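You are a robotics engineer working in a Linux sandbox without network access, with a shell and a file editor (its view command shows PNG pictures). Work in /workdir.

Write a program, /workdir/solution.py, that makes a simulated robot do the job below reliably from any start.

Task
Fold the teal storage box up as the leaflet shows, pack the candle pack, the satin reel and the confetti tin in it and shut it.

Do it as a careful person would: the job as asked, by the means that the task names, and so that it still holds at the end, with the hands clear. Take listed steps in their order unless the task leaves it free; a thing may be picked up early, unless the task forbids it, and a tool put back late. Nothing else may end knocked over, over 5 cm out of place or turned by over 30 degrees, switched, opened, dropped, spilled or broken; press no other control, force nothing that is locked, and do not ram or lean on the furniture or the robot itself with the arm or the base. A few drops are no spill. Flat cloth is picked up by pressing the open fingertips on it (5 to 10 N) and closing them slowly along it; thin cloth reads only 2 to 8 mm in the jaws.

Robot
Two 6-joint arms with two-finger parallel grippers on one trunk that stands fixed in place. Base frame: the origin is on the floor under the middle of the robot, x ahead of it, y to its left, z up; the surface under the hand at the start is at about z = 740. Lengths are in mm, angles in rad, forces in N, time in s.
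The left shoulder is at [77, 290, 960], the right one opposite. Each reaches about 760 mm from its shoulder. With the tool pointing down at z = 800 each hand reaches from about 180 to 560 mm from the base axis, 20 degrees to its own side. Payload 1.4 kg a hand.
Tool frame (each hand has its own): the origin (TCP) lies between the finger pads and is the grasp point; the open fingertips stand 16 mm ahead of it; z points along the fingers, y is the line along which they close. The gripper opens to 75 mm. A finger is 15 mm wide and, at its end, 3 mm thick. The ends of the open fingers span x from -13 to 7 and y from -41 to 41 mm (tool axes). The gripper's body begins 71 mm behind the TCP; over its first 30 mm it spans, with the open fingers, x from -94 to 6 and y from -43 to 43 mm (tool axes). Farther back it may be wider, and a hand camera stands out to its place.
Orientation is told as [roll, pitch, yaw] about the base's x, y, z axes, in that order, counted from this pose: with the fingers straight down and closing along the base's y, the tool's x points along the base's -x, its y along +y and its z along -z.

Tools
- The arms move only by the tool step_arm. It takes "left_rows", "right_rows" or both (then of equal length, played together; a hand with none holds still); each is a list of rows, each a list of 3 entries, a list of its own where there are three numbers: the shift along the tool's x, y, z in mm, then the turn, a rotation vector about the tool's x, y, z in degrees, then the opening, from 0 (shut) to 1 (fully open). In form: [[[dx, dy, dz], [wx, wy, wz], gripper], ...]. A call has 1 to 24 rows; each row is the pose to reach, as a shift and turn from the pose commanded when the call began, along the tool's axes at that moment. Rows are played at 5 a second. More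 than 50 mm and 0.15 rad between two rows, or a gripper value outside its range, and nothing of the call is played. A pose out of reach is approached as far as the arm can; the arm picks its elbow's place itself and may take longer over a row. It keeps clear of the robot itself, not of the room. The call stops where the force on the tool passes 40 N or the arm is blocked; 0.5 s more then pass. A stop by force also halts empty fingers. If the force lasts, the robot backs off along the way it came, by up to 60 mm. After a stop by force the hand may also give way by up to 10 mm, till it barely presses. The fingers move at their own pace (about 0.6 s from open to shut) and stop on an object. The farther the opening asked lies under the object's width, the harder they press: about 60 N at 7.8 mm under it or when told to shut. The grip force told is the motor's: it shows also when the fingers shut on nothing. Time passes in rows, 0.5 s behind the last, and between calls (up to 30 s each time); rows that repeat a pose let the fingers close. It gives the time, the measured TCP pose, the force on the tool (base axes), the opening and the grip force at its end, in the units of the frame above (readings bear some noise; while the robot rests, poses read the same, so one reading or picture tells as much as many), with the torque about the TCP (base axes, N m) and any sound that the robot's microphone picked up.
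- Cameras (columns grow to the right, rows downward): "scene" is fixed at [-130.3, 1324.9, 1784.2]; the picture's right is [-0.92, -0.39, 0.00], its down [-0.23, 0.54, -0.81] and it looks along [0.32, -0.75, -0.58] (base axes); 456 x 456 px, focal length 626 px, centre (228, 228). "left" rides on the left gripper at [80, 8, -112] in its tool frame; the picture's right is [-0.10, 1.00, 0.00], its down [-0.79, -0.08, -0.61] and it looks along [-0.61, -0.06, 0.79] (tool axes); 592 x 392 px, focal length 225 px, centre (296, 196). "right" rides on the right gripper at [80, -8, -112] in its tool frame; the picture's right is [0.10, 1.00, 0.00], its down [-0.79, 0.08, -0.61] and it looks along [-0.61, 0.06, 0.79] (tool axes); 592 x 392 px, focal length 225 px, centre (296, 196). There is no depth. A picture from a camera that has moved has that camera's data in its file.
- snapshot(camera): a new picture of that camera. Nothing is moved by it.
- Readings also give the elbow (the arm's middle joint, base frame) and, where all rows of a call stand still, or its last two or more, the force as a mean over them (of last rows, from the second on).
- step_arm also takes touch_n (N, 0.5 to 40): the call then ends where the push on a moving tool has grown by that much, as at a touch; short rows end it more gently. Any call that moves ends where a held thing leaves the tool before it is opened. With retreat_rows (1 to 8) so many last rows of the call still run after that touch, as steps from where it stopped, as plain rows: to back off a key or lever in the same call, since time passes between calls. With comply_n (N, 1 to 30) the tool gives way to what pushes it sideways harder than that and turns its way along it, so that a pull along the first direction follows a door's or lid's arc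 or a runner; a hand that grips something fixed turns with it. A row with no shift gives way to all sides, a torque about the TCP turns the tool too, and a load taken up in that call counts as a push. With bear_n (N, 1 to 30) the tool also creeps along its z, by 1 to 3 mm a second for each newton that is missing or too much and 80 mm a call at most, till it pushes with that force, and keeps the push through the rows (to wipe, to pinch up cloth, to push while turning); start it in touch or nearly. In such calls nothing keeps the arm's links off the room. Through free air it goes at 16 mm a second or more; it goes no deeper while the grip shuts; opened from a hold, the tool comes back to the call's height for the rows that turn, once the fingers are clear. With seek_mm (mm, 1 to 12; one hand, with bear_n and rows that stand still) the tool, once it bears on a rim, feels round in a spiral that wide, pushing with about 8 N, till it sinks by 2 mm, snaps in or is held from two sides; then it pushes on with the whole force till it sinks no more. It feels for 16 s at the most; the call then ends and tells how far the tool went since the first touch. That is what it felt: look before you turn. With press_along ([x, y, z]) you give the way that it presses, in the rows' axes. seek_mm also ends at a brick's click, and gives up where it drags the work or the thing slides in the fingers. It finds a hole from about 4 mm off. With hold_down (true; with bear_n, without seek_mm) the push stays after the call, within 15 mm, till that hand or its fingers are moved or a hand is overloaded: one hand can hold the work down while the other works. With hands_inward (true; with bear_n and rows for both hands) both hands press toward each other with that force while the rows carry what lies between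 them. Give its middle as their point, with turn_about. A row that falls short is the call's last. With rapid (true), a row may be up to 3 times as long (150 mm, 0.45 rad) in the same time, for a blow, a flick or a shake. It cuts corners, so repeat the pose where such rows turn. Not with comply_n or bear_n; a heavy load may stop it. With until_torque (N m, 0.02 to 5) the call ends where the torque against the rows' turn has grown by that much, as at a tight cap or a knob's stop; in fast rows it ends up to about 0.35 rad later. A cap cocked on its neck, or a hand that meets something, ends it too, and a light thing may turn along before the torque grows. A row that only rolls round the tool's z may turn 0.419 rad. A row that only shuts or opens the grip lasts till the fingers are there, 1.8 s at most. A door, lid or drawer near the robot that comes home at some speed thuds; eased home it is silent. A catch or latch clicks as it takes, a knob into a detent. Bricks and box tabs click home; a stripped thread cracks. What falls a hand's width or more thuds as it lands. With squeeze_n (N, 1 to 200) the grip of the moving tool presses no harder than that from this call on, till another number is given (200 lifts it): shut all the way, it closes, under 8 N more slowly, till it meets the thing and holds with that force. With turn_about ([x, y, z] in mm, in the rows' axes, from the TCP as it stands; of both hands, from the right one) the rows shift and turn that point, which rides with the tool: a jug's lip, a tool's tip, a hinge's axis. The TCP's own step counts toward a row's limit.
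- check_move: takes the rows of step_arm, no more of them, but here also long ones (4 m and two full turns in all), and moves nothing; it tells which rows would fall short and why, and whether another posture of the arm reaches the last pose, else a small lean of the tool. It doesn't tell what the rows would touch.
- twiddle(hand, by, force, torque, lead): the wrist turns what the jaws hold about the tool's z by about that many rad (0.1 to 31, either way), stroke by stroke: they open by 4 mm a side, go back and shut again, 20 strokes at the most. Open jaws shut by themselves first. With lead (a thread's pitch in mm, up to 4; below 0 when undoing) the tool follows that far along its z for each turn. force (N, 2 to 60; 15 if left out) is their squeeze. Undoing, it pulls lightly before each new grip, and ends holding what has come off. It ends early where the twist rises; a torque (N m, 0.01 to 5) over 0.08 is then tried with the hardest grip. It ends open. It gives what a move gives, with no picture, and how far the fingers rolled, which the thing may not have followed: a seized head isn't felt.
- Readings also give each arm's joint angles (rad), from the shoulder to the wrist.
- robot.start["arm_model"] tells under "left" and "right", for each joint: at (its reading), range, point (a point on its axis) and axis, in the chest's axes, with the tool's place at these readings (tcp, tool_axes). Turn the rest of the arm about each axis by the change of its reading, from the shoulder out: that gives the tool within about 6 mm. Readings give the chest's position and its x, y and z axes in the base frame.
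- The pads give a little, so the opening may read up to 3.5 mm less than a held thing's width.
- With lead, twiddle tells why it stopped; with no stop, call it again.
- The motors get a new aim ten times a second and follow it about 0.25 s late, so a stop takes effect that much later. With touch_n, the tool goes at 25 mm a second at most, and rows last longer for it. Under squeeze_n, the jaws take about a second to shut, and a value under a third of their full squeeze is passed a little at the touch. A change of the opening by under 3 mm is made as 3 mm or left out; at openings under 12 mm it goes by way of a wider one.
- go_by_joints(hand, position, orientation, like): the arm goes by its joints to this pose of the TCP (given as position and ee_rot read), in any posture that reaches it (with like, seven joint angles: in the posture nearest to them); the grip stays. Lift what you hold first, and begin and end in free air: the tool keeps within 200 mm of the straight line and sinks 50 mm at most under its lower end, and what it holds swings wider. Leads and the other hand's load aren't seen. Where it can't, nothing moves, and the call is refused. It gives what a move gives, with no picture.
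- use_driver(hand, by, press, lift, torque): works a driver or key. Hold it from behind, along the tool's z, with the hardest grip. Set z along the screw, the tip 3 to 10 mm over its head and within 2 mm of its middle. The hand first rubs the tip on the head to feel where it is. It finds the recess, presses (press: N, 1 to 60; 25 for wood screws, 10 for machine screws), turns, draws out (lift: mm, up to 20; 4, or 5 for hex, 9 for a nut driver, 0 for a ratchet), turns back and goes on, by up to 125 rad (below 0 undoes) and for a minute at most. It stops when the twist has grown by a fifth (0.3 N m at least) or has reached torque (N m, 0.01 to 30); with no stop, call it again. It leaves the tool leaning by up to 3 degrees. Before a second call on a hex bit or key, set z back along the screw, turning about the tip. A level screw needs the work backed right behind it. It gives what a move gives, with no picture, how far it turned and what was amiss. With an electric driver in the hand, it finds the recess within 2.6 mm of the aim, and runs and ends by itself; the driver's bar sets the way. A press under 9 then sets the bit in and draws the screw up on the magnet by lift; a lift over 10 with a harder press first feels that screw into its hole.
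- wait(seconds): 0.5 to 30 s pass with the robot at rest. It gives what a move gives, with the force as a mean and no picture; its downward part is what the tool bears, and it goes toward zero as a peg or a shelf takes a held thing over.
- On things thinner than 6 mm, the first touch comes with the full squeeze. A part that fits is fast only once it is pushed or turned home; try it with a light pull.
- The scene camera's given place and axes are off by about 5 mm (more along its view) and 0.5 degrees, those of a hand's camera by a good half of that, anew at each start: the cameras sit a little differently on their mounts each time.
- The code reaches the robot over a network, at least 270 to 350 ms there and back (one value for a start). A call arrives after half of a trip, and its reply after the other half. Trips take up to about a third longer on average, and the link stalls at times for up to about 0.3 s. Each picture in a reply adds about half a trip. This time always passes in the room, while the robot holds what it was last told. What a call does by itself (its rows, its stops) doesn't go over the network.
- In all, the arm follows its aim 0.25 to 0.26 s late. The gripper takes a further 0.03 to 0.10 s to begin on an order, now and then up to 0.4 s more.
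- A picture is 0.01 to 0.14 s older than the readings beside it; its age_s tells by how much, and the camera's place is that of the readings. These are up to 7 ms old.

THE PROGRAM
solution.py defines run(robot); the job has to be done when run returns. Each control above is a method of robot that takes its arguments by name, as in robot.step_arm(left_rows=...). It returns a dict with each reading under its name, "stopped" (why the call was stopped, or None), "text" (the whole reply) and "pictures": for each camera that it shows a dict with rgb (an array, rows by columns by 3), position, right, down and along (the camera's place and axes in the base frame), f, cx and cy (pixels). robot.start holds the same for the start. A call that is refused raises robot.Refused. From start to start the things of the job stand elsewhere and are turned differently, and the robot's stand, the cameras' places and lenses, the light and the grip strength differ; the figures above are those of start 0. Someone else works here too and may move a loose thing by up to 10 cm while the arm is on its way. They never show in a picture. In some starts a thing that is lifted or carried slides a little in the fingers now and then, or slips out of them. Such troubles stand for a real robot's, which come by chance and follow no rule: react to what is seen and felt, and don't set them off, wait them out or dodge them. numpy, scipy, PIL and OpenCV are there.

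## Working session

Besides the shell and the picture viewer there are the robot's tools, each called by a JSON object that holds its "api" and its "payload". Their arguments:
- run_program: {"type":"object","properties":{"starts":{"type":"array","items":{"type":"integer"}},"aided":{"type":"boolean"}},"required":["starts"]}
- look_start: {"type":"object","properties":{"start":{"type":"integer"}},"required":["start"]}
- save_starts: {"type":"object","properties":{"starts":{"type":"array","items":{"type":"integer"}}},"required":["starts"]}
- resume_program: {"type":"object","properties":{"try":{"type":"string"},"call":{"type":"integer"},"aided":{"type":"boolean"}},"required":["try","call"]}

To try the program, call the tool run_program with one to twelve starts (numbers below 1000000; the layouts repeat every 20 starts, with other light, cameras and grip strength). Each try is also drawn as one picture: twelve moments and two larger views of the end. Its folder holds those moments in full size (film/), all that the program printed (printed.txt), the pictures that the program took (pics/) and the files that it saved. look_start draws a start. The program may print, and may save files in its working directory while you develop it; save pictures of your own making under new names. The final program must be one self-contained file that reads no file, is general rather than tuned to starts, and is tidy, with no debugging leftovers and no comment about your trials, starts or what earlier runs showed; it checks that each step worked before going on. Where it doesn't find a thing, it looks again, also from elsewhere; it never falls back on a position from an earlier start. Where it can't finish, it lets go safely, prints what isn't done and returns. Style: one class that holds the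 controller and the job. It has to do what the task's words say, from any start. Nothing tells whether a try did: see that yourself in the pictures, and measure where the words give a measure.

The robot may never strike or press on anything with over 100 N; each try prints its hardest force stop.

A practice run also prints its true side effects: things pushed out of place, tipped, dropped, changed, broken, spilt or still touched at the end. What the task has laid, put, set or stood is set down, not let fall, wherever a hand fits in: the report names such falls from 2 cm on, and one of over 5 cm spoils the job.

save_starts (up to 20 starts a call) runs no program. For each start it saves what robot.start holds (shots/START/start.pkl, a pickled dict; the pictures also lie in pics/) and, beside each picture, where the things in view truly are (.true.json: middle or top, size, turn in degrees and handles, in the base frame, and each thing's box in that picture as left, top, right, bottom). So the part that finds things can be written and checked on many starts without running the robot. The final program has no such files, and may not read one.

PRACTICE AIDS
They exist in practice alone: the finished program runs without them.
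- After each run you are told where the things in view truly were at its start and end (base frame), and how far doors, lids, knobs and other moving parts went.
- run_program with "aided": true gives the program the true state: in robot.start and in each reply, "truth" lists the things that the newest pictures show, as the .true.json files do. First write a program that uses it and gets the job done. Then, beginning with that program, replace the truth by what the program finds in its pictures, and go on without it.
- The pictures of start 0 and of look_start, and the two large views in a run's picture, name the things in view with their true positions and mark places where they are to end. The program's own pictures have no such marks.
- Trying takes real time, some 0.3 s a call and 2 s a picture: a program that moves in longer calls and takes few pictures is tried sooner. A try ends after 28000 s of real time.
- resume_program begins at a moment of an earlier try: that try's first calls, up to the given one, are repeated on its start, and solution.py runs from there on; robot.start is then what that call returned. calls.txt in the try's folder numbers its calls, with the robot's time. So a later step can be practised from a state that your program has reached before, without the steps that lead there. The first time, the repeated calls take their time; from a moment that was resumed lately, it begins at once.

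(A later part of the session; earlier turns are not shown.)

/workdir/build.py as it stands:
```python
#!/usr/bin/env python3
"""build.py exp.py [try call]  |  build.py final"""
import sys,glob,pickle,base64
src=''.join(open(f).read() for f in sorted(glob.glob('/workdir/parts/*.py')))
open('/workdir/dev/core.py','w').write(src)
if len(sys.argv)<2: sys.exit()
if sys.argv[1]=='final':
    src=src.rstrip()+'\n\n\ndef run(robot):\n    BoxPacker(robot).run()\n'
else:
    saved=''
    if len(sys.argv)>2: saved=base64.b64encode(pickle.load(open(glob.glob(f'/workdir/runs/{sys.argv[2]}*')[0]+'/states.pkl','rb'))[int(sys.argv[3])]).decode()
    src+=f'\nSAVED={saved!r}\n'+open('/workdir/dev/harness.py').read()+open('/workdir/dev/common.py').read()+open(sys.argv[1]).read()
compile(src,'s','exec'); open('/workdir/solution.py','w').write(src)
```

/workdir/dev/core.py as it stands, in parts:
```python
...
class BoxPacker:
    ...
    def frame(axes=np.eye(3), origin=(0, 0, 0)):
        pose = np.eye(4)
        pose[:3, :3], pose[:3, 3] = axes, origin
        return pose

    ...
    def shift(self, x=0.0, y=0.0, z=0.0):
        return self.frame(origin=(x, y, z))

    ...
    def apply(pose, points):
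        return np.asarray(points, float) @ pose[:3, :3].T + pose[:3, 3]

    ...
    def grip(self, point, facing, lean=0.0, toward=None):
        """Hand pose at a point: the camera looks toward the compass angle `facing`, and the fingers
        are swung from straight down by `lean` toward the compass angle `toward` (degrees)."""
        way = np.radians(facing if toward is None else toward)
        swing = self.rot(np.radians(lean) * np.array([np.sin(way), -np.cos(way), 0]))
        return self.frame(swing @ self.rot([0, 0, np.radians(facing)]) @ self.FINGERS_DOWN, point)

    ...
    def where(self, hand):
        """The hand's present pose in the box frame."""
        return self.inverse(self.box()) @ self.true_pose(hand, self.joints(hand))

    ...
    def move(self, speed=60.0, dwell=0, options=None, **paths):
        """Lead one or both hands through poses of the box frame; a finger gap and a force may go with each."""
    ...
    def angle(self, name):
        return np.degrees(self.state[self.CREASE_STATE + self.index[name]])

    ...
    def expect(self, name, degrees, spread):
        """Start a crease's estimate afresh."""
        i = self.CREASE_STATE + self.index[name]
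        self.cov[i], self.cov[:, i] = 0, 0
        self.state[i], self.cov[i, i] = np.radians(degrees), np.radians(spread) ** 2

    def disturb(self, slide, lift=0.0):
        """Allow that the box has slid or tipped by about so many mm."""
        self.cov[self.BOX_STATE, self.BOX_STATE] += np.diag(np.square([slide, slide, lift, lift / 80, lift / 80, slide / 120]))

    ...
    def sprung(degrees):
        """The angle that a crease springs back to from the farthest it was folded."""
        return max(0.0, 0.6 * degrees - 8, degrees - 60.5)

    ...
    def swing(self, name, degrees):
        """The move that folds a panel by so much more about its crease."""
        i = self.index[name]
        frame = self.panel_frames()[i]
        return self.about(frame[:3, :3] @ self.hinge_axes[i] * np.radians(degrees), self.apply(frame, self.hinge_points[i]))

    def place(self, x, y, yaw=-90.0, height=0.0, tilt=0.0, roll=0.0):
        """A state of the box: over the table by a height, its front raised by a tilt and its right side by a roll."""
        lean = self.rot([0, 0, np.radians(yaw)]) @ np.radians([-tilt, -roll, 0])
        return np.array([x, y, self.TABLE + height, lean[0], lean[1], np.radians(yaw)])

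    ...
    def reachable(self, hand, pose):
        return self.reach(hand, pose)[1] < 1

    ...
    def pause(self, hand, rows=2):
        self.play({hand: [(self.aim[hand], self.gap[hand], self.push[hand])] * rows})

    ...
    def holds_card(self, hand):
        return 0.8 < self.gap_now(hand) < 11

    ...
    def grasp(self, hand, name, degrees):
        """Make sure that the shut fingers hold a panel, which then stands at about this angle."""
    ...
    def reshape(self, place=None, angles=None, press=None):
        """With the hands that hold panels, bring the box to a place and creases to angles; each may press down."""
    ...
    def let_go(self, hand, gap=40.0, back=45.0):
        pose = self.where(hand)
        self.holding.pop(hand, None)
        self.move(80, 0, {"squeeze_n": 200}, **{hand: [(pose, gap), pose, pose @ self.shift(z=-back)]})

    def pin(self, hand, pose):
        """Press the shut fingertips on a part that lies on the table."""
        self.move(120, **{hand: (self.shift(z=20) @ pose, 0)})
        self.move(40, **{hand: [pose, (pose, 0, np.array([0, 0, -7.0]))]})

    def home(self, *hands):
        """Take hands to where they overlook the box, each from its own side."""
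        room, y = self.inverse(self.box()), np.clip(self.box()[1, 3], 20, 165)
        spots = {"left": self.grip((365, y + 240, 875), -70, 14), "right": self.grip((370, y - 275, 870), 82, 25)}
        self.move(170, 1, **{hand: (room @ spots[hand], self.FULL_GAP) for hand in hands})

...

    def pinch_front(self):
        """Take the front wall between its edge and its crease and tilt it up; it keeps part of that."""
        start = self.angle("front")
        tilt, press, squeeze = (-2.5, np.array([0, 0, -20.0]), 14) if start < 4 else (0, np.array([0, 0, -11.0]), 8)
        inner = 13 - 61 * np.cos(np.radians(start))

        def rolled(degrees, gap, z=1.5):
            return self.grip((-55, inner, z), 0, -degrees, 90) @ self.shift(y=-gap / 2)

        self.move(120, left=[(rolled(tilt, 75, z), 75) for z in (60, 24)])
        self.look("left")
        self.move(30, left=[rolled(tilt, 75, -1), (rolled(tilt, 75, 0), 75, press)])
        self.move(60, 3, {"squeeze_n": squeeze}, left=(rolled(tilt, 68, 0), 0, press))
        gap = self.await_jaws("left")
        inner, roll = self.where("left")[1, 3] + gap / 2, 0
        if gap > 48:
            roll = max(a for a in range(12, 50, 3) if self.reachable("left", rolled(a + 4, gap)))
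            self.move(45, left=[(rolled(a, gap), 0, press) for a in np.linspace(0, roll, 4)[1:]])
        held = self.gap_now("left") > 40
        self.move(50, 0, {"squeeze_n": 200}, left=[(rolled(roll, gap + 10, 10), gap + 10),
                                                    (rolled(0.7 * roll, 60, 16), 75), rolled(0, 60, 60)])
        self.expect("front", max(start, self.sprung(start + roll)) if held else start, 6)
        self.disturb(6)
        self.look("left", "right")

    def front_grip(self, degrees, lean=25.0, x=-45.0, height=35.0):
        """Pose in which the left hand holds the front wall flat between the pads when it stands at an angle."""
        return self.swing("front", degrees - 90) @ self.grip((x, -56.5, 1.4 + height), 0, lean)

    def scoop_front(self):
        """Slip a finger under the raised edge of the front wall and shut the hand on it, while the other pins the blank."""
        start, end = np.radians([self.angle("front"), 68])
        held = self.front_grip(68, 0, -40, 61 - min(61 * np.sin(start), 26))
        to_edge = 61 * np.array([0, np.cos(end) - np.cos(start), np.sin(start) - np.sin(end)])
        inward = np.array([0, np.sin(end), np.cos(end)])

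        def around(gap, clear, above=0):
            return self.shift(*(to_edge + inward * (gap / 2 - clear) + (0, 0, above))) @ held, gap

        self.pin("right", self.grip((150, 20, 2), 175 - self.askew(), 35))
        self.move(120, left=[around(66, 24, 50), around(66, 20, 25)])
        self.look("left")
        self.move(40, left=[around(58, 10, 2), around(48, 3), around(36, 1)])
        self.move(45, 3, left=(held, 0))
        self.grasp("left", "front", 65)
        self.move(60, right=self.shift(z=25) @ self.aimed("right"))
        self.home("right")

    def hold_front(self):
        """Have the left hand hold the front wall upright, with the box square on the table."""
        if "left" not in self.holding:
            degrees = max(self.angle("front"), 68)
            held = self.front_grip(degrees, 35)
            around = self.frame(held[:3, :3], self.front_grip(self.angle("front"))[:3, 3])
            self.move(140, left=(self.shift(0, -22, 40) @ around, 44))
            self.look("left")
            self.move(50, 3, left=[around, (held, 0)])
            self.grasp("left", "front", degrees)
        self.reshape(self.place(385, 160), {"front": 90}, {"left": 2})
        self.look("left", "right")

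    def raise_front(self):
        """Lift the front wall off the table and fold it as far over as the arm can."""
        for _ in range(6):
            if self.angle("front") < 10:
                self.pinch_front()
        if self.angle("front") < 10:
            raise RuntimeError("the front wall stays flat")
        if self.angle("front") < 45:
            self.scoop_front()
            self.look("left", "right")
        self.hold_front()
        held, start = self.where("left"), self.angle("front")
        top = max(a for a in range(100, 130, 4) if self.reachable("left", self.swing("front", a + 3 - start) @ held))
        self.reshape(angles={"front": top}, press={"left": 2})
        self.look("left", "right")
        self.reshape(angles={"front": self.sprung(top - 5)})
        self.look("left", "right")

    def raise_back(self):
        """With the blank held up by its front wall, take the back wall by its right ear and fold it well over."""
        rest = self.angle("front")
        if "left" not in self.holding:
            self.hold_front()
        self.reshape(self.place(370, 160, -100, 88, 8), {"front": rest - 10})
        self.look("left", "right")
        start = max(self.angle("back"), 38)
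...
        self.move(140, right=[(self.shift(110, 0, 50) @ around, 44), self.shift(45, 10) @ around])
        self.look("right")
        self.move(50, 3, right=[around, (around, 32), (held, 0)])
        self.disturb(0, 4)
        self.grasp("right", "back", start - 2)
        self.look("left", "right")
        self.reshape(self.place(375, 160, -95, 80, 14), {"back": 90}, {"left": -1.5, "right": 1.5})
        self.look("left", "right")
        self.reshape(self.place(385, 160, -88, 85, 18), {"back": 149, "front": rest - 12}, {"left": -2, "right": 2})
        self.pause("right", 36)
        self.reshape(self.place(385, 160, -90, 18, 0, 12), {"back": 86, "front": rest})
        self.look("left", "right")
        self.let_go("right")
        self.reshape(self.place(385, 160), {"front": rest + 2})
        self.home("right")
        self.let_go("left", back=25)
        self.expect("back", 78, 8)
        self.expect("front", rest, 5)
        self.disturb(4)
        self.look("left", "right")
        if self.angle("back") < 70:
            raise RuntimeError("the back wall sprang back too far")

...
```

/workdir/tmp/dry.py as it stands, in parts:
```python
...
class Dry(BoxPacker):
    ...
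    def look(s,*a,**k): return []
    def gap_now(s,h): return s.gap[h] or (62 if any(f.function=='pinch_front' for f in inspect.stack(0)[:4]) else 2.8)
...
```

```bash
cd /workdir; cat > tmp/ed.py <<'E'
def cut(s,a,b,new):
    i=s.index(a); j=s.index(b,i) if b else len(s); return s[:i]+new+s[j:]
class F:
    def __init__(s,n):
        import glob; s.p=glob.glob(f'/workdir/parts/{n}*')[0]; s.s=open(s.p).read()
    def cut(s,a,b,new): s.s=cut(s.s,a,b,new); return s.w()
    def rep(s,a,b):
        assert a in s.s,a; s.s=s.s.replace(a,b); return s.w()
    def w(s): open(s.p,'w').write(s.s); return s
E
cd tmp; python3 - <<'E'
from ed import *
f=F('60')
f.cut('    def pinch_front','    def front_grip','''    def pinch_front(self):
        """With one fingertip on the base and the other at the front wall's edge, squeeze and tilt the hand.

        A nearly flat wall rides up with the hand and keeps part of that; a steeper one folds up between the fingers.
        """
        def rolled(degrees, gap, z=1.5):
            return self.grip((-55, inner, z), 0, -degrees, 90) @ self.shift(y=-gap / 2)

        start, press = self.angle("front"), np.array([0, 0, -16.5])
        inner = min(14 - 61 * np.cos(np.radians(start)), -42)
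        self.move(120, left=[(rolled(-2.5, 75, z), 75) for z in (70, 24 + 0.7 * start)])
        self.look("left")
        self.move(30, left=[rolled(-2.5, 75, -1), (rolled(-2.5, 75, 0), 75, 0.6 * press)])
        self.move(30, 3, left=(rolled(-2.5, 69, 0), 66, 0.6 * press))
        self.move(60, 3, {"squeeze_n": 11}, left=(rolled(-2.5, 66, 0), 48 if start < 15 else 0, press))
        gap = self.gap_now("left")
        inner, gap = self.where("left")[1, 3] + gap / 2, gap if start < 22 else min(gap, 30)
        roll = max([10] + [a for a in range(12, 46 if start < 15 else 38, 2) if self.reachable("left", rolled(a + 2, gap))])
        self.move(45, 15, left=[(rolled(a, gap), self.gap["left"], press) for a in np.linspace(0, roll, 4)[1:]])
        held = self.gap_now("left")
        self.move(50, 0, {"squeeze_n": 200}, left=[(rolled(roll, held + 10, 10), held + 10),
                                                    (rolled(0.6 * roll, 60, 16), 75), rolled(0, 60, 75)])
        self.expect("front", 66 if self.holds_card("left") else max(start, self.sprung(start + roll) if held > 50 else 8), 8)
        self.disturb(6)
        self.look("left", "right", creases=["front"])

''')
f.cut('    def scoop_front','    def hold_front','')
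f.cut('    def raise_front','    def raise_back','''    def raise_front(self):
        for _ in range(8):
            if self.angle("front") > 50:
                return
            self.pinch_front()
        raise RuntimeError("the front wall does not come up")

''')
f.rep('''        if "left" not in self.holding:
            self.hold_front()
        self.reshape(self.place(370''','''        self.hold_front()
        self.reshape(self.place(370''')
f.rep('''        self.reshape(self.place(385, 160), {"front": rest + 2})
        self.home("right")
        self.let_go("left", back=25)
        self.expect("back", 78, 8)
        self.expect("front", rest, 5)
        self.disturb(4)
''','''        self.reshape(self.place(385, 160), {"front": rest + 2})
        self.home("right")
        self.let_go("left", back=25)
        self.expect("back", 78, 8)
        self.expect("front", rest, 5)
        self.disturb(4)
''')
F('50').cut('    def pin(','    def home','')
E
../build.py; cat > d5.py <<'E'
from dry import *
Dry.observe=lambda s,*a,**k:0; Dry.look=lambda s,*a,**k:[0,0]
g0=Dry.gap_now
def gn(s,h):
    if not s.gap[h] and any(f.function=='lock_side' for f in inspect.stack(0)[:4]): s.clicks+=.3; return 8.6
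    return g0(s,h)
Dry.gap_now=gn
exec(sys.argv[1])
E
python3 d5.py "
for lean in (0,20,35):
  for F in (60,69):
    print(lean,F); d=dry(388,138,-102,F=F); fg=d.front_grip; d.front_grip=lambda deg,l=25:fg(deg,lean); d.lim=dict(j=8,pl=12,tb=4,arm=20,pan=3)
    try: d.raise_back()
    except RuntimeError as e: print(e)
" | grep -v pause | cut -c1-130
```

```text
0 60
reshape:move(60, 1, **{hand: [(self l j3 31@0 pl 100 tb 162 pan -6 tuck/wrist@6 arm 99
reshape:move(60, 1, **{hand: [(self r j5 32@0 pl 113 tb 43 pan -1 Ri/body@5 arm 108
reshape:move(60, 1, **{hand: [(self l j3 12@6 pl 55 tb 70 pan -1 tuck/body@0 arm 99
reshape:move(60, 1, **{hand: [(self r j4 39@0 pl 129 tb 43 pan -1 Ri/body@0 arm 107
0 69
reshape:move(60, 1, **{hand: [(self l j3 41@0 pl 120 tb 169 pan -13 tuck/wrist@6 arm 99
reshape:move(60, 1, **{hand: [(self r j5 32@0 pl 113 tb 43 pan -1 Ri/body@5 arm 105
reshape:move(60, 1, **{hand: [(self l j3 21@6 pl 71 tb 77 pan -18 tuck/wrist@0 arm 99
reshape:move(60, 1, **{hand: [(self r j4 39@0 pl 129 tb 43 pan -1 Ri/body@0 arm 104
20 60
reshape:move(60, 1, **{hand: [(self l j3 25@0 pl 101 tb 158 pan -1 tuck/fing@6 arm 99
reshape:move(60, 1, **{hand: [(self r j5 32@0 pl 113 tb 43 pan -1 Ri/body@5 arm 146
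reshape:move(60, 1, **{hand: [(self l j3 4@6 pl 49 tb 63 pan -1 tuck/body@0 arm 99
reshape:move(60, 1, **{hand: [(self r j4 39@0 pl 129 tb 43 pan -1 Ri/body@0 arm 145
let_go:move(80, 0, {"squeeze_n": 2 l j3 4@0 pl 49 tb 63 pan 13 F/fing@0 arm 99
reshape:move(60, 1, **{hand: [(self l j3 6@0 pl 49 tb 62 pan 13 F/fing@0 arm 99
20 69
reshape:move(60, 1, **{hand: [(self l j3 35@0 pl 120 tb 164 pan -6 tuck/wrist@6 arm 99
reshape:move(60, 1, **{hand: [(self r j5 32@0 pl 113 tb 43 pan -1 Ri/body@5 arm 141
reshape:move(60, 1, **{hand: [(self l j3 14@6 pl 70 tb 70 pan -12 tuck/wrist@0 arm 99
reshape:move(60, 1, **{hand: [(self r j4 39@0 pl 129 tb 43 pan -1 Ri/body@0 arm 139
35 60
reshape:move(60, 1, **{hand: [(self l j6 17@5 pl 88 tb 77 pan 2 F/fing@2 arm 99
reshape:move(60, 1, **{hand: [(self l j3 24@0 pl 99 tb 152 pan -1 tuck/fing@6 arm 99
reshape:move(60, 1, **{hand: [(self r j5 32@0 pl 113 tb 43 pan -1 Ri/body@5 arm 175
reshape:move(60, 1, **{hand: [(self l j3 5@6 pl 46 tb 35 pan -1 tuck/body@0 arm 99
reshape:move(60, 1, **{hand: [(self r j4 39@0 pl 129 tb 43 pan -1 Ri/body@0 arm 174
let_go:move(80, 0, {"squeeze_n": 2 l j3 5@0 pl 46 tb 35 pan 7 F/fing@0 arm 99
reshape:move(60, 1, **{hand: [(self l j3 5@0 pl 47 tb 48 pan 6 F/fing@0 arm 99
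home:move(170, 1, **{hand: (room l j3 7@0 pl 48 tb 55 pan 7 F/fing@0 arm 99
let_go:move(80, 0, {"squeeze_n": 2 l j3 7@2 pl 46 tb 46 pan 11 F/fing@0 arm 99
35 69
reshape:move(60, 1, **{hand: [(self l j6 28@0 pl 117 tb 158 pan -5 tuck/wrist@6 arm 99
reshape:move(60, 1, **{hand: [(self r j5 32@0 pl 113 tb 43 pan -1 Ri/body@5 arm 170
reshape:move(60, 1, **{hand: [(self l j3 15@6 pl 69 tb 42 pan -9 tuck/wrist@0 arm 99
reshape:move(60, 1, **{hand: [(self r j4 39@0 pl 129 tb 43 pan -1 Ri/body@0 arm 169
```

```bash
cd /workdir/tmp; python3 - <<'E'
from ed import *
f=F('60')
f.cut('    def raise_back',None,'''    def raise_back(self):
        """With the blank held up by its front wall, take the back wall by its right ear and fold it well over."""
        self.hold_front()
        self.reshape(self.place(370, 160, -100, 88, 8), {"front": 55})
        self.look("left", "right")
        start = max(self.angle("back"), 38)
        held = self.swing("back", start - 90) @ self.grip((124, 56.5, 30), 180, 68)
        around = self.frame(held[:3, :3], self.apply(self.swing("back", self.angle("back") - start), held[:3, 3]))
        self.move(140, right=[(self.shift(110, 0, 50) @ around, 44), self.shift(45, 10) @ around])
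        self.look("right")
        self.move(50, 3, right=[around, (around, 32), (held, 0)])
        self.disturb(0, 4)
        self.grasp("right", "back", start - 2)
        self.look("left", "right")
        self.reshape(self.place(375, 160, -95, 80, 14), {"back": 90}, {"left": -1.5, "right": 1.5})
        self.look("left", "right")
        self.reshape(self.place(385, 160, -88, 85, 18), {"back": 149, "front": 49}, {"left": -2, "right": 2})
        self.pause("right", 36)
        self.reshape(self.place(385, 160, -90, 18, 0, 12), {"back": 86, "front": 67})
        self.look("left", "right")
        self.let_go("right")
        self.reshape(self.place(385, 160), {"front": 85})
        self.home("right")
        self.expect("back", 76, 8)
        self.look("left", "right")
        if self.angle("back") < 68:
            raise RuntimeError("the back wall sprang back too far")
''')
E
cd ..; ./B "d.go(last='back wall',tries=1)"; tail -n +33 runs/077_start0/log.txt | grep -v -E "off -?[0-3],-?[0-3],-?[0-4] g[0-9.]+( \| r [-0-9,]+ off -?[0-3],-?[0-3],-?[0-4] g[0-9.]+)?$" | cut -c1-170
```

```text
[41] raise_front LOOK l223/248 r285/483 m2  box 397,155 y-91 (-3-4+1 y+0) F=61
[41] STEP raise the back wall
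[44] raise_back LOOK l208/256 r195/314 m2  box 364,161 y-100 (-3-4+0 y-1) F=46
[45]   raise_back r 168,96,8 off -1,1,7 g42.9
[46] raise_back LOOK r51/66 m23  box 365,161 y-100 (-4-4+0 y-1)
[50] raise_back LOOK l203/253 r26/56 m4  box 359,163 y-101 (-5-4-1 y-1) F=45(T52) B=31
[51]   reshape l -32,-82,37 off 1,-3,-5 g2.6 | r 115,80,44 off -1,-4,-2 g2.6
[53] raise_back LOOK l105/156 r102/133 m4  box 368,160 y-95 (-3-3-0 y-1) F=53 B=85
[54]   reshape l -38,-78,55 off -4,-4,-6 g2.6 | r 113,51,31 off -3,-6,-2 g2.6
[57]   reshape l -47,-63,-45 off 0,2,4 g2.6 | r 117,63,20 off -0,5,5 g2.4
[59] raise_back LOOK l92/138 r123/155 m4  box 389,164 y-89 (-4-3-0 y-1) F=67 B=80
[65] raise_back LOOK l110/140 r216/409 m2  box 387,162 y-90 (-3-2-0 y-0) F=62 B=76
[65] STEP fold the right ears in
[67] hold_front LOOK l167/204 m1  box 387,163 y-90 (-3-3-0 y-0)
[72] hold_front LOOK l109/179 r140/288 m2  box 388,160 y-89 (-4-4+1 y-1) F=89
[75]   fold_ear r 55,-38,30 off -2,-7,0 g0.0
[79] fold_ear LOOK l116/201 r212/346 m3  box 389,160 y-90 (-4-3+1 y-0) Rfe=84(T93)
[80]   fold_ear r 143,92,25 off 11,8,2 g0.0
[82]   fold_ear r 57,46,40 off 0,8,6 g0.0
[86] fold_ear LOOK l53/157 r127/297 m7  box 389,160 y-89 (-5-0-0 y+0) B=76(T70) Rfe=83(T93) Rbe=85(T89)
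[86] STEP fold the left ears in
[89] hold_ears LOOK l57/158 r193/291 m5  box 389,160 y-89 (-5-1-0 y+0) B=76(T70) Rfe=82(T93) Rbe=85(T89)
[92] hold_ears LOOK l51/135 r133/249 m5  box 389,161 y-89 (-5-2-0 y+0) B=76(T70) Rfe=82(T93) Rbe=85(T89)
[96]   hold_ears r 91,1,4 off 0,-7,-6 g3.1
[101] hold_ears LOOK l163/224 r153/170 m4  box 386,162 y-89 (-2-2-0 y-0) B=87 Rfe=89 Rbe=89
[105]   fold_ear l -55,35,32 off 1,4,2 g0.0
[109] fold_ear LOOK l227/281 r146/167 m4  box 386,162 y-89 (-2-2-0 y-0) Lbe=86(T90)
[113]   fold_ear l -56,-42,28 off 1,-11,-1 g0.0
[117] fold_ear LOOK l117/190 r146/168 m5  box 386,163 y-89 (-2-3-0 y-0) Lfe=84(T96) Lbe=86(T90)
[117] STEP roll and lock the left wall
[118]   reshape r 93,7,9 off 2,5,3 g2.2
[121] roll_side LOOK l249/302 r66/170 m15  box 390,158 y-89 (-5-0-0 y-1) Ro=0(T10) Lfe=82? Lbe=86?
[124]   roll_side l -102,-4,74 off -4,-0,-1 g68.6
[126] roll_side LOOK l191/277 r124/177 m4  box 388,162 y-91 (-3-3+1 y-0) Ro=0 Lfe=82(T96) Lbe=86(T90) Lo=90 Lt=19 Li=11
[132] !! ['heard: click, click']
[137] lock_side LOOK l122/170 r152/172 m4  box 388,162 y-91 (-2-3-0 y-0) Lfe=90 Lbe=90 Lt=81 Li=99
[137] STEP roll and lock the right wall
[144] close_right LOOK l114/138 r254/332 m3  box 390,161 y-91 (-4-3-0 y-0)
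[148] roll_side LOOK l94/141 r239/304 m4  box 392,163 y-90 (-5-4+1 y+0)
[151]   roll_side r 103,-3,72 off 5,1,-4 g68.6
[153] roll_side LOOK l80/153 r182/247 m5  box 389,164 y-89 (-3-3+1 y+0) Rbe=87(T90) Ro=90 Rt=15 Ri=10
[154]   roll_side r 83,-3,27 off -3,1,6 g23.3
[155]   roll_side r 89,-2,28 off -1,2,7 g8.6
[156] jaws r 89,-2,28 off -1,2,7 g8.6
[159] !! ['heard: click, click']
[164] lock_side LOOK l107/123 r157/200 m4  box 389,165 y-89 (-3-3+1 y-0) Rbe=90 Rt=81 Ri=99
[164] STEP set the box ready
[171] present_box LOOK l71/144 r278/342 m5  box 391,90 y-90 (-4-2-0 y-0)
[171] STEP pack the confetti tin
[173] find_good LOOK r64/114 m5  box 391,89 y-90 (-4-1-0 y-0)
[173] SPOT confetti tin [262.1 -17.6  92.4] |T candle [240.  156.   13.4] y-80 t0 satin  [250.   61.   14.4] y-93 t0 confet [260.  -18.   14.4] y-73 t0
[175] pick_good LOOK r107/148 m3  box 391,90 y-90 (-4-2-0 y-0)
[175] SPOT confetti tin [261.5 -15.7  79.4] |T candle [240.  156.   13.4] y-80 t0 satin  [250.   61.   14.4] y-93 t0 confet [260.  -18.   14.4] y-73 t0
[177] SPOT confetti tin [261.1 -14.7 101.8] |T candle [240.  156.   13.4] y-80 t0 satin  [250.   61.   14.4] y-93 t0 confet [260.  -18.   14.4] y-73 t0
[185] stow_good LOOK l74/141 m3  box 391,90 y-90 (-4-2-0 y-0)
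[189] stow_good LOOK l77/142 r217/289 m3  box 390,90 y-90 (-3-2-0 y-0)
[194] STEP pack the satin reel
[196] find_good LOOK r82/118 m3  box 390,90 y-90 (-3-2-0 y+0)
[196] SPOT satin reel [253.8  65.7  93.1] |T candle [240.  156.   13.4] y-80 t0 satin  [250.   61.   14.4] y-93 t0 confet [28.  22.  13.4] y-73 t0
[198] pick_good LOOK r59/87 m6  box 390,90 y-90 (-3-2-0 y+0)
[198] SPOT satin reel [253.2  62.5  96.4] |T candle [240.  156.   13.4] y-80 t0 satin  [250.   61.   14.4] y-93 t0 confet [28.  22.  13.4] y-73 t0
[203] SPOT satin reel [254.1  61.8  96. ] |T candle [240.  156.   13.4] y-80 t0 satin  [250.   61.   14.4] y-93 t0 confet [28.  22.  13.4] y-73 t0
[208] stow_good LOOK l75/142 m4  box 390,90 y-90 (-3-2-0 y+0)
[212] stow_good LOOK l86/143 r224/306 m4  box 390,90 y-90 (-3-2-0 y-0)
[213]   stow_good r 29,-19,28 off -1,-1,12 g46.6
[214]   stow_good r 28,-25,17 off -2,-4,7 g46.6
[215]   stow_good r 31,-27,7 off 1,-6,-3 g55.7
[216]   stow_good r 32,-34,86 off 2,-1,-5 g55.7
[217] STEP pack the candle pack
[219] find_good LOOK r88/114 m12  box 390,90 y-90 (-3-2-0 y+0)
[219] SPOT candle pack [241.8 162.8   9.5] |T candle [240.  156.   13.4] y-80 t0 satin  [ 27.  -23.   23.4] y-92 t27 confet [28.  23.  13.4] y-73 t0
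[221] pick_good LOOK r13/13 m10  box 390,90 y-90 (-3-2-0 y+0)
[221] SPOT candle pack [241.7 159.7   9.9] |T candle [240.  156.   13.4] y-80 t0 satin  [ 27.  -23.   23.4] y-92 t27 confet [28.  23.  13.4] y-73 t0
[222]   pick_good r 241,163,33 off -0,-1,-5 g75.0
[226] SPOT candle pack [239.3 161.3  10. ] |T candle [240.  156.   13.4] y-80 t0 satin  [ 27.  -23.   23.4] y-92 t27 confet [28.  23.  13.4] y-73 t0
[231]   pick_good r 243,159,34 off 2,-4,-7 g48.8
[232] stow_good LOOK l84/142 m3  box 390,90 y-90 (-3-2-0 y+0)
[236] stow_good LOOK l72/142 r223/305 m4  box 390,90 y-90 (-3-2-0 y-0)
[240]   stow_good r -29,-16,84 off 1,-0,-7 g57.9
[241] STEP crease the flaps of the lid
[244] take_flaps LOOK l156/227 r159/228 m21  box 389,91 y-90 (-3-2-0 y-1)
[250] crease_lid LOOK l126/210 r55/101 m7  box 398,91 y-90 (-1-2-0 y-1) Rw=114
[251]   reshape l -69,29,119 off -1,-0,-0 g2.0 | r 102,37,120 off 1,4,1 g2.0
[253] crease_lid LOOK l64/105 r178/250 m12  box 401,89 y-88 (-4-3-0 y-1) Rw=58 Lw=113
[258] take_flaps LOOK l149/231 r8/10 m18  box 411,160 y-90 (-3-5+1 y+0) Lw=56
[263] crease_lid LOOK l127/215 r141/197 m13  box 415,159 y-90 (-2-3+1 y-0) tuck=95(T91)
[268] crease_lid LOOK l240/319 r106/148 m13  box 408,52 y-90 (-3-3-0 y+0) tuck=48(T45)
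[268] STEP put the wings in
[271] enter_wings LOOK l142/194 r152/199 m6  box 407,52 y-90 (-2-3-0 y+0) tuck=48?
[272]   enter_wings l -77,41,136 off -5,-0,-6 g37.0 | r 78,43,137 off 6,2,-4 g37.2
[273]   enter_wings l -78,-21,76 off -3,-6,-8 g29.0 | r 78,-17,78 off 3,-2,-6 g30.8
[274]   enter_wings l -94,-20,79 off -1,-6,-6 g32.1 | r 96,-18,78 off 2,-4,-7 g31.0
[277] enter_wings LOOK l73/114 r88/136 m3  box 404,53 y-89 (-3-3-0 y-0) lid=44? Rw=88 Lw=87
[277] STEP put the tuck in
[280] tuck_in LOOK l94/113 r43/47 m20  box 403,52 y-89 (-2-2-0 y-0) B=89(T91)
[282]   tuck_in l 0,58,39 off 0,-3,-3 g0.0 | r 14,-46,79 off 4,4,-3 g44.9
[284]   tuck_in l -120,75,76 off -0,-2,-6 g0.0
[287] tuck_in LOOK l102/117 r153/208 m7  box 394,50 y-88 (-3-4-0 y-0) B=89? lid=77? tuck=101?
[287] STEP shut the lid
[290] press_lid LOOK l103/116 r144/190 m7  box 394,49 y-88 (-3-3-0 y+0) B=89(T91) lid=77(T74) tuck=105(T102)
[296] press_lid LOOK l69/106 r148/197 m2  box 394,49 y-88 (-3-4-0 y-0) B=89? lid=91? tuck=89?
[296] FINISHED
[296] end 543.9 cpu 23
```

```bash
cd /workdir && ls && wc -l parts/*.py && cat B S && cat parts/00_head.py parts/10_geom.py parts/20_arm.py
```

```text
B
D
L
L2
S
build.py
dev
parts
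parts_v1
pics
runs
shots
show.py
solution.py
start0
tmp
   77 parts/00_head.py
   45 parts/10_geom.py
  163 parts/20_arm.py
  100 parts/30_blank.py
  249 parts/40_see.py
   60 parts/45_lens.py
  115 parts/50_hold.py
   80 parts/60_walls.py
  157 parts/70_sides.py
  107 parts/80_goods.py
  104 parts/85_lid.py
   57 parts/90_job.py
 1314 total
#!/bin/bash
# B "code" [try call]
{ cat /workdir/dev/hooks.py; echo "def experiment(d):"; echo "$1" | sed 's/^/    /'; } > /workdir/dev/e1.py
/workdir/build.py /workdir/dev/e1.py $2 $3
#!/bin/bash
# S run : outcome per start
n=$(basename $(ls -d /workdir/runs/${1}* | tail -1) | cut -d_ -f1); for d in /workdir/runs/${n}_*; do echo "$(basename $d): $(grep STEP $d/log.txt | cut -d' ' -f1 | tr -d '\n') $(grep STEP $d/log.txt | tail -1 | cut -d' ' -f3-)"; grep -E "FAIL|FINISHED|MOVED|Error|\] end|force|thud" $d/log.txt | cut -c1-200; done
"""Fold the teal mailer box, pack the three goods in it and shut it.

Lengths are in mm. A hand's pose is that of the point midway between its fingertips. The box frame has
its origin under the middle of the base, x to the right, y toward the lid and z up.
"""
import re
from contextlib import suppress
from functools import partial

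import cv2
import numpy as np
from scipy.ndimage import binary_fill_holes
from scipy.optimize import least_squares
from scipy.spatial.transform import Rotation


class BoxPacker:
    """The controller and the job."""

    HANDS = ("left", "right")
    SIDE = {"left": -1, "right": 1}
    JOINTS = [0, 1, 3, 4, 5, 6]
    FINGERS_DOWN = np.diag([-1.0, 1.0, -1.0])
    TIP = 16.0
    FULL_GAP = 75.0
    TABLE = 740.0
    CARD = 2.8
    FLOOR = 743.5
    # Torque of a crease (N mm) per mm of its length and degree that it would spring back.
    CREASE_STIFFNESS = 0.023
    # Cross-sections of a finger: place along it, reach of its sloping back, thickness.
    FINGER = ((0, -5, 1.8), (-29, -24, 6.8), (-68, -50, 24), (-82, -62, 25))
    # Stretches of a finger's outline as its camera sees it: ends, number of samples, outward side.
    FINGER_OUTLINE = (((6, 2.3, -4), (6.5, 6.3, -25), 8, (0, 1, 0)), ((6.5, 9.1, -34), (6.5, 20.1, -60), 8, (0, 1, 0)),
                      ((5.2, 0.3, -1.2), (5.2, 1.3, -1.2), 3, (0, 0, 1)), ((-10, 0, -8), (-32, 0, -39), 8, (0, -1, 0)))
    # How far friction lets each joint trail its command (rad); refined while moving.
    STICTION = (0.0035, 0.012, 0.007, 0.0075, 0.0075, 0.006)
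    STIFFNESS = np.array([75, 75, 75, 11, 10, 10]) * 1000.0
    # Attitudes of the hand (see `grip`) at the start and at the end of folding each ear.
    EAR_ATTITUDES = {
        "right front ear": ((180, 44, 180), (180, 44, 180)), "right back ear": ((212, 50, 155), (212, 50, 155)),
        "left front ear": ((15, 35, 25), (3, 37, 0)), "left back ear": ((85, 57, 10), (90, 53, 68))}
    # The coloured part of each good, its place in the box and how far the hand leans to put it there.
    GOODS = {
        "confetti tin": {"colour": (255, 0.3), "oblong": False, "half size": 24, "heights": (14, 20), "slot": (30, 26), "lean": 43},
        "satin reel": {"colour": (336, 0.3), "oblong": False, "half size": 20.5, "heights": (5, 20), "slot": (30, -25), "lean": 20},
        "candle pack": {"colour": (53, 0.4), "oblong": True, "half size": (25, 40), "heights": (0, 18), "slot": (-30, 2), "lean": 36}}
    COMPASS = np.array([(np.cos(a), np.sin(a)) for a in np.arange(32) * np.pi / 16])

    # The estimated state: per arm its mounting, joint zeros, camera mount and a local remainder,
    # then the pose of the box and its crease angles.
    ARM_STATE = {"left": slice(0, 24), "right": slice(24, 48)}
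    BOX_STATE = slice(48, 54)
    CREASE_STATE = 53
    ARM_SIGMA = [10, 10, 6, .006, .015, .003, .015, .015, .015, .05, .05, .06,
                 3, 3, 4, .005, .005, .005, 1, 1, 1, .003, .003, .003]

    def __init__(self, robot):
        self.robot = robot
        self.troubles = (RuntimeError, robot.Refused)
        self.reading = robot.start
        self.build_arms(robot.start)
        self.build_blank()
        self.state = np.zeros(self.CREASE_STATE + len(self.panels))
        self.cov = np.diag(np.square(self.ARM_SIGMA * 2 + [0] * (len(self.state) - 48))).astype(float)
        self.gap = {h: self.FULL_GAP for h in self.HANDS}
        self.commanded = {h: self.read_pose(h) for h in self.HANDS}
        self.aim = {h: self.joints(h) for h in self.HANDS}
        self.push = {h: np.zeros(3) for h in self.HANDS}
        self.drag = {h: np.zeros(6) for h in self.HANDS}
        self.stiction = {h: np.array(self.STICTION) for h in self.HANDS}
        self.droop = {h: np.zeros(6) for h in self.HANDS}
        self.seen_at = {h: self.joints(h) for h in self.HANDS}
        self.holding = {}
        self.views = []
        self.clicks = 0

    # ------------------------------------------------------------------ geometry

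    @staticmethod
    def rot(vector):
        return cv2.Rodrigues(np.array(vector, float))[0]

    @staticmethod
    def rotvec(matrix):
        return Rotation.from_matrix(matrix[:3, :3]).as_rotvec()

    @staticmethod
    def frame(axes=np.eye(3), origin=(0, 0, 0)):
        pose = np.eye(4)
        pose[:3, :3], pose[:3, 3] = axes, origin
        return pose

    def inverse(self, pose):
        return self.frame(pose[:3, :3].T, -pose[:3, :3].T @ pose[:3, 3])

    def about(self, vector, point):
        axes = self.rot(vector)
        return self.frame(axes, point - axes @ point)

    def shift(self, x=0.0, y=0.0, z=0.0):
        return self.frame(origin=(x, y, z))

    @staticmethod
    def apply(pose, points):
        return np.asarray(points, float) @ pose[:3, :3].T + pose[:3, 3]

    def twist(self, start, end):
        """Shift and turn, in the outer axes, that take one pose to another."""
        return np.r_[end[:3, 3] - start[:3, 3], self.rotvec(end[:3, :3] @ start[:3, :3].T)]

    def between(self, start, end, part):
        step = self.twist(start, end) * part
        return self.frame(self.rot(step[3:]) @ start[:3, :3], start[:3, 3] + step[:3])

    def grip(self, point, facing, lean=0.0, toward=None):
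        """Hand pose at a point: the camera looks toward the compass angle `facing`, and the fingers
        are swung from straight down by `lean` toward the compass angle `toward` (degrees)."""
        way = np.radians(facing if toward is None else toward)
        swing = self.rot(np.radians(lean) * np.array([np.sin(way), -np.cos(way), 0]))
        return self.frame(swing @ self.rot([0, 0, np.radians(facing)]) @ self.FINGERS_DOWN, point)

    # ------------------------------------------------------------------ arms

    def build_arms(self, start):
        self.chain, self.mount = {}, {}
        chest = self.frame(np.array(start["chest axes"]).T, start["chest position"])
        for hand in self.HANDS:
            model = start["arm_model"][hand]
            axes = np.array(model["axis"])[self.JOINTS] @ chest[:3, :3].T
            tool = Rotation.from_matrix(chest[:3, :3] @ np.array(model["tool_axes"]).T).as_matrix()
            self.chain[hand] = {
                "at": np.array(model["at"])[self.JOINTS],
                "range": np.array(model["range"])[self.JOINTS],
                "points": self.apply(chest, model["point"])[self.JOINTS],
                "axes": axes / np.linalg.norm(axes, axis=1, keepdims=True),
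                "tip": self.frame(tool, self.apply(chest, model["tcp"])) @ self.shift(z=self.TIP)}
            self.mount[hand] = self.inverse(self.read_pose(hand)) @ self.told_camera(start["pictures"][hand])

    def read_pose(self, hand):
        axes = Rotation.from_euler("xyz", self.reading[hand + "_ee_rot"]).as_matrix() @ self.FINGERS_DOWN
        return self.frame(axes, self.reading[hand + "_position"]) @ self.shift(z=self.TIP)

    def links(self, hand, joints):
        """The hand's pose as the motors tell it, and the points and axes of the joints."""
        chain, pose = self.chain[hand], np.eye(4)
        points, axes = np.empty((6, 3)), np.empty((6, 3))
        for i in range(6):
            points[i], axes[i] = self.apply(pose, chain["points"][i]), pose[:3, :3] @ chain["axes"][i]
            pose = pose @ self.about(chain["axes"][i] * (joints[i] - chain["at"][i]), chain["points"][i])
        return pose @ chain["tip"], points, axes

    def solve_joints(self, hand, goal, joints, margin=0.0):
        """Joint angles for a pose as the motors tell it, and how far they miss it."""
        weights = np.array([1, 1, 1, 200, 200, 200.0])
        low, high = self.chain[hand]["range"].T
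        for _ in range(25):
            pose, points, axes = self.links(hand, joints)
            error = self.twist(pose, goal) * weights
            if np.linalg.norm(error) < 0.05:
                break
            jac = np.vstack([np.cross(axes, pose[:3, 3] - points).T, axes.T]) * weights[:, None]
            step = np.linalg.solve(jac.T @ jac + 20 * np.eye(6), jac.T @ error)
            joints = np.clip(joints + step * min(1, 0.5 / np.abs(step).max()), low + margin, high - margin)
        return joints, np.linalg.norm(error)

    def joints(self, hand):
        told = np.array(self.reading[hand + "_joint angles"])[self.JOINTS]
        return self.solve_joints(hand, self.read_pose(hand), told)[0]

    def true_pose(self, hand, joints, errors=None):
        """Where the hand truly is at these joint readings, by the arm's estimated errors."""
        errors = self.state[self.ARM_STATE[hand]] if errors is None else errors
        pose = self.about(errors[3:6], self.chain[hand]["points"][0]) @ self.links(hand, joints + errors[6:12])[0]
        return self.frame(self.rot(errors[21:24]) @ pose[:3, :3], pose[:3, 3] + errors[:3] + errors[18:21])

    def reach(self, hand, pose, joints=None):
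        """Joint readings that truly put the hand at a pose of the box frame, and the miss."""
        errors, pose = self.state[self.ARM_STATE[hand]], self.box() @ pose
        pose = self.frame(self.rot(-errors[21:24]) @ pose[:3, :3], pose[:3, 3] - errors[:3] - errors[18:21])
        pose = self.about(-errors[3:6], self.chain[hand]["points"][0]) @ pose
        joints = self.aim[hand] if joints is None else joints
        joints, miss = self.solve_joints(hand, pose, joints + errors[6:12], margin=-0.15)
        low, high = self.chain[hand]["range"].T
        allowed = np.clip(joints - errors[6:12], low + 0.03, high - 0.03)
        return allowed, miss + 200 * np.abs(allowed + errors[6:12] - joints).sum()

    def where(self, hand):
        """The hand's present pose in the box frame."""
        return self.inverse(self.box()) @ self.true_pose(hand, self.joints(hand))

    def aimed(self, hand):
        """The pose in the box frame that the hand was last sent to."""
        return self.inverse(self.box()) @ self.true_pose(hand, self.aim[hand])

    def yielding(self, hand, joints, force):
        """How far the joints give way when the fingertips push with a force of the box frame."""
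        pose, points, axes = self.links(hand, joints)
        return np.cross(axes, pose[:3, 3] - points) @ (self.box()[:3, :3] @ force) / self.STIFFNESS

    def play(self, tracks, **options):
        """Play lists of (joint angles, finger gap, force), leading each joint by its friction and load."""
        orders = []
        for row in zip(*tracks.values()):
            order = {}
            for hand, (joints, gap, force) in zip(tracks, row):
                self.drag[hand] = np.clip(self.drag[hand] + (joints - self.aim[hand]) / 0.002, -1, 1)
                self.aim[hand], self.gap[hand], self.push[hand] = joints, gap, force
                lead = self.drag[hand] * self.stiction[hand] + self.droop[hand] + self.yielding(hand, joints, force)
                order[hand] = (self.links(hand, joints + lead)[0], gap)
            orders.append(order)
        while orders:
            orders = orders[self.step(orders[:24], options):]

    def step(self, orders, options):
        """One call of step_arm through commanded poses and gaps; gives how many of them are done."""
        to_tcp, rows, owners = self.shift(z=-self.TIP), {hand + "_rows": [] for hand in orders[0]}, []
        origins = {hand: self.inverse(self.commanded[hand] @ to_tcp) for hand in orders[0]}
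        for number, order in enumerate(orders, 1):
            steps = [np.linalg.norm(self.twist(self.commanded[h], order[h][0]).reshape(2, 3), axis=1) for h in order]
            count = int(np.max(np.divide(steps, (46, 0.145)))) + 1
            if len(owners) + count > 24:
                break
            owners += [number] * count
            for hand, (pose, gap) in order.items():
                for part in np.arange(1, count + 1) / count:
                    row = origins[hand] @ self.between(self.commanded[hand], pose, part) @ to_tcp
                    rows[hand + "_rows"].append([row[:3, 3].tolist(), np.degrees(self.rotvec(row)).tolist(),
                                                 float(np.clip(gap / self.FULL_GAP, 0, 1))])
                self.commanded[hand] = pose
        self.reading = self.robot.step_arm(**rows, **options)
        self.clicks += "".join(re.findall(r"heard: (.*)", self.reading["text"])).count("click")
        trouble = self.reading["stopped"] or ("out of reach" in self.reading["text"] and "out of reach")
        if not trouble:
            return owners[-1]
        self.commanded.update({hand: self.read_pose(hand) for hand in origins})
        if "left the tool" in trouble:
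            row = re.search(r"row (\d+)", trouble)
            return owners[min(int(row[1]), len(owners)) - 1 if row else -1] - 1
        for hand in origins:
            self.aim[hand], self.push[hand] = self.joints(hand), np.zeros(3)
        raise RuntimeError(f"a move fell short: {trouble}")

    def move(self, speed=60.0, dwell=0, options=None, **paths):
        """Lead one or both hands through poses of the box frame; a finger gap and a force may go with each."""
        paths = {h: p if isinstance(p, list) else [p] for h, p in paths.items()}
        last = {h: (self.aimed(h), self.gap[h], self.push[h], self.aim[h]) for h in paths}
        tracks = {h: [] for h in paths}
        for leg in zip(*paths.values()):
            goals, count = {}, 1
            for hand, goal in zip(paths, leg):
                goal = goal if isinstance(goal, tuple) else (goal,)
                pose, gap, force = goals[hand] = goal + (None, last[hand][1], np.zeros(3))[len(goal):]
                step, strain = self.twist(last[hand][0], pose), np.linalg.norm((force - last[hand][2]) * (1, 1, 0.3))
                length = max(np.linalg.norm(step[:3]) + 3 * strain, abs(gap - last[hand][1]) / 2)
                turn = np.linalg.norm(step[3:]) + 0.02 * strain
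                count = max(count, int(np.ceil(max(5 * length / speed, turn / min(0.11, speed / 500)))))
            for hand, (pose, gap, force) in goals.items():
                start, start_gap, start_force, joints = last[hand]
                for part in np.arange(1, count + 1) / count:
                    joints, miss = self.reach(hand, self.between(start, pose, part), joints)
                    if miss > 3:
                        raise RuntimeError(f"the {hand} hand cannot reach {pose[:3, 3].round()}")
                    tracks[hand].append((joints, start_gap + part * (gap - start_gap), start_force + part * (force - start_force)))
                last[hand] = (pose, gap, np.array(force, float), joints)
        self.play({h: t + t[-1:] * dwell for h, t in tracks.items()}, **(options or {}))

    def learn_friction(self, hand):
        """After a move through free air, adapt the lead to how far the joints stopped short."""
        short = np.clip(self.aim[hand] - self.joints(hand), -0.008, 0.008) * (np.abs(self.drag[hand]) == 1)
        self.stiction[hand] = np.clip(self.stiction[hand] + 0.12 * short * self.drag[hand], 0.002, 0.025)
        self.droop[hand] = self.droop[hand] + 0.12 * short

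    def settle(self, hand, tolerance=1.3, tries=3):
        """Nudge the joints that friction has left off their aim."""
        for _ in range(tries):
            if np.linalg.norm(self.twist(self.where(hand), self.aimed(hand))[:3]) < tolerance:
                return
            short = self.aim[hand] - self.joints(hand)
            self.drag[hand] = np.where(np.abs(short) > 0.003, np.sign(short), self.drag[hand])
            droop = self.droop[hand]
            self.droop[hand] = droop + 0.5 * short
            self.play({hand: [(self.aim[hand], self.gap[hand], self.push[hand])]})
            self.droop[hand] = droop
```

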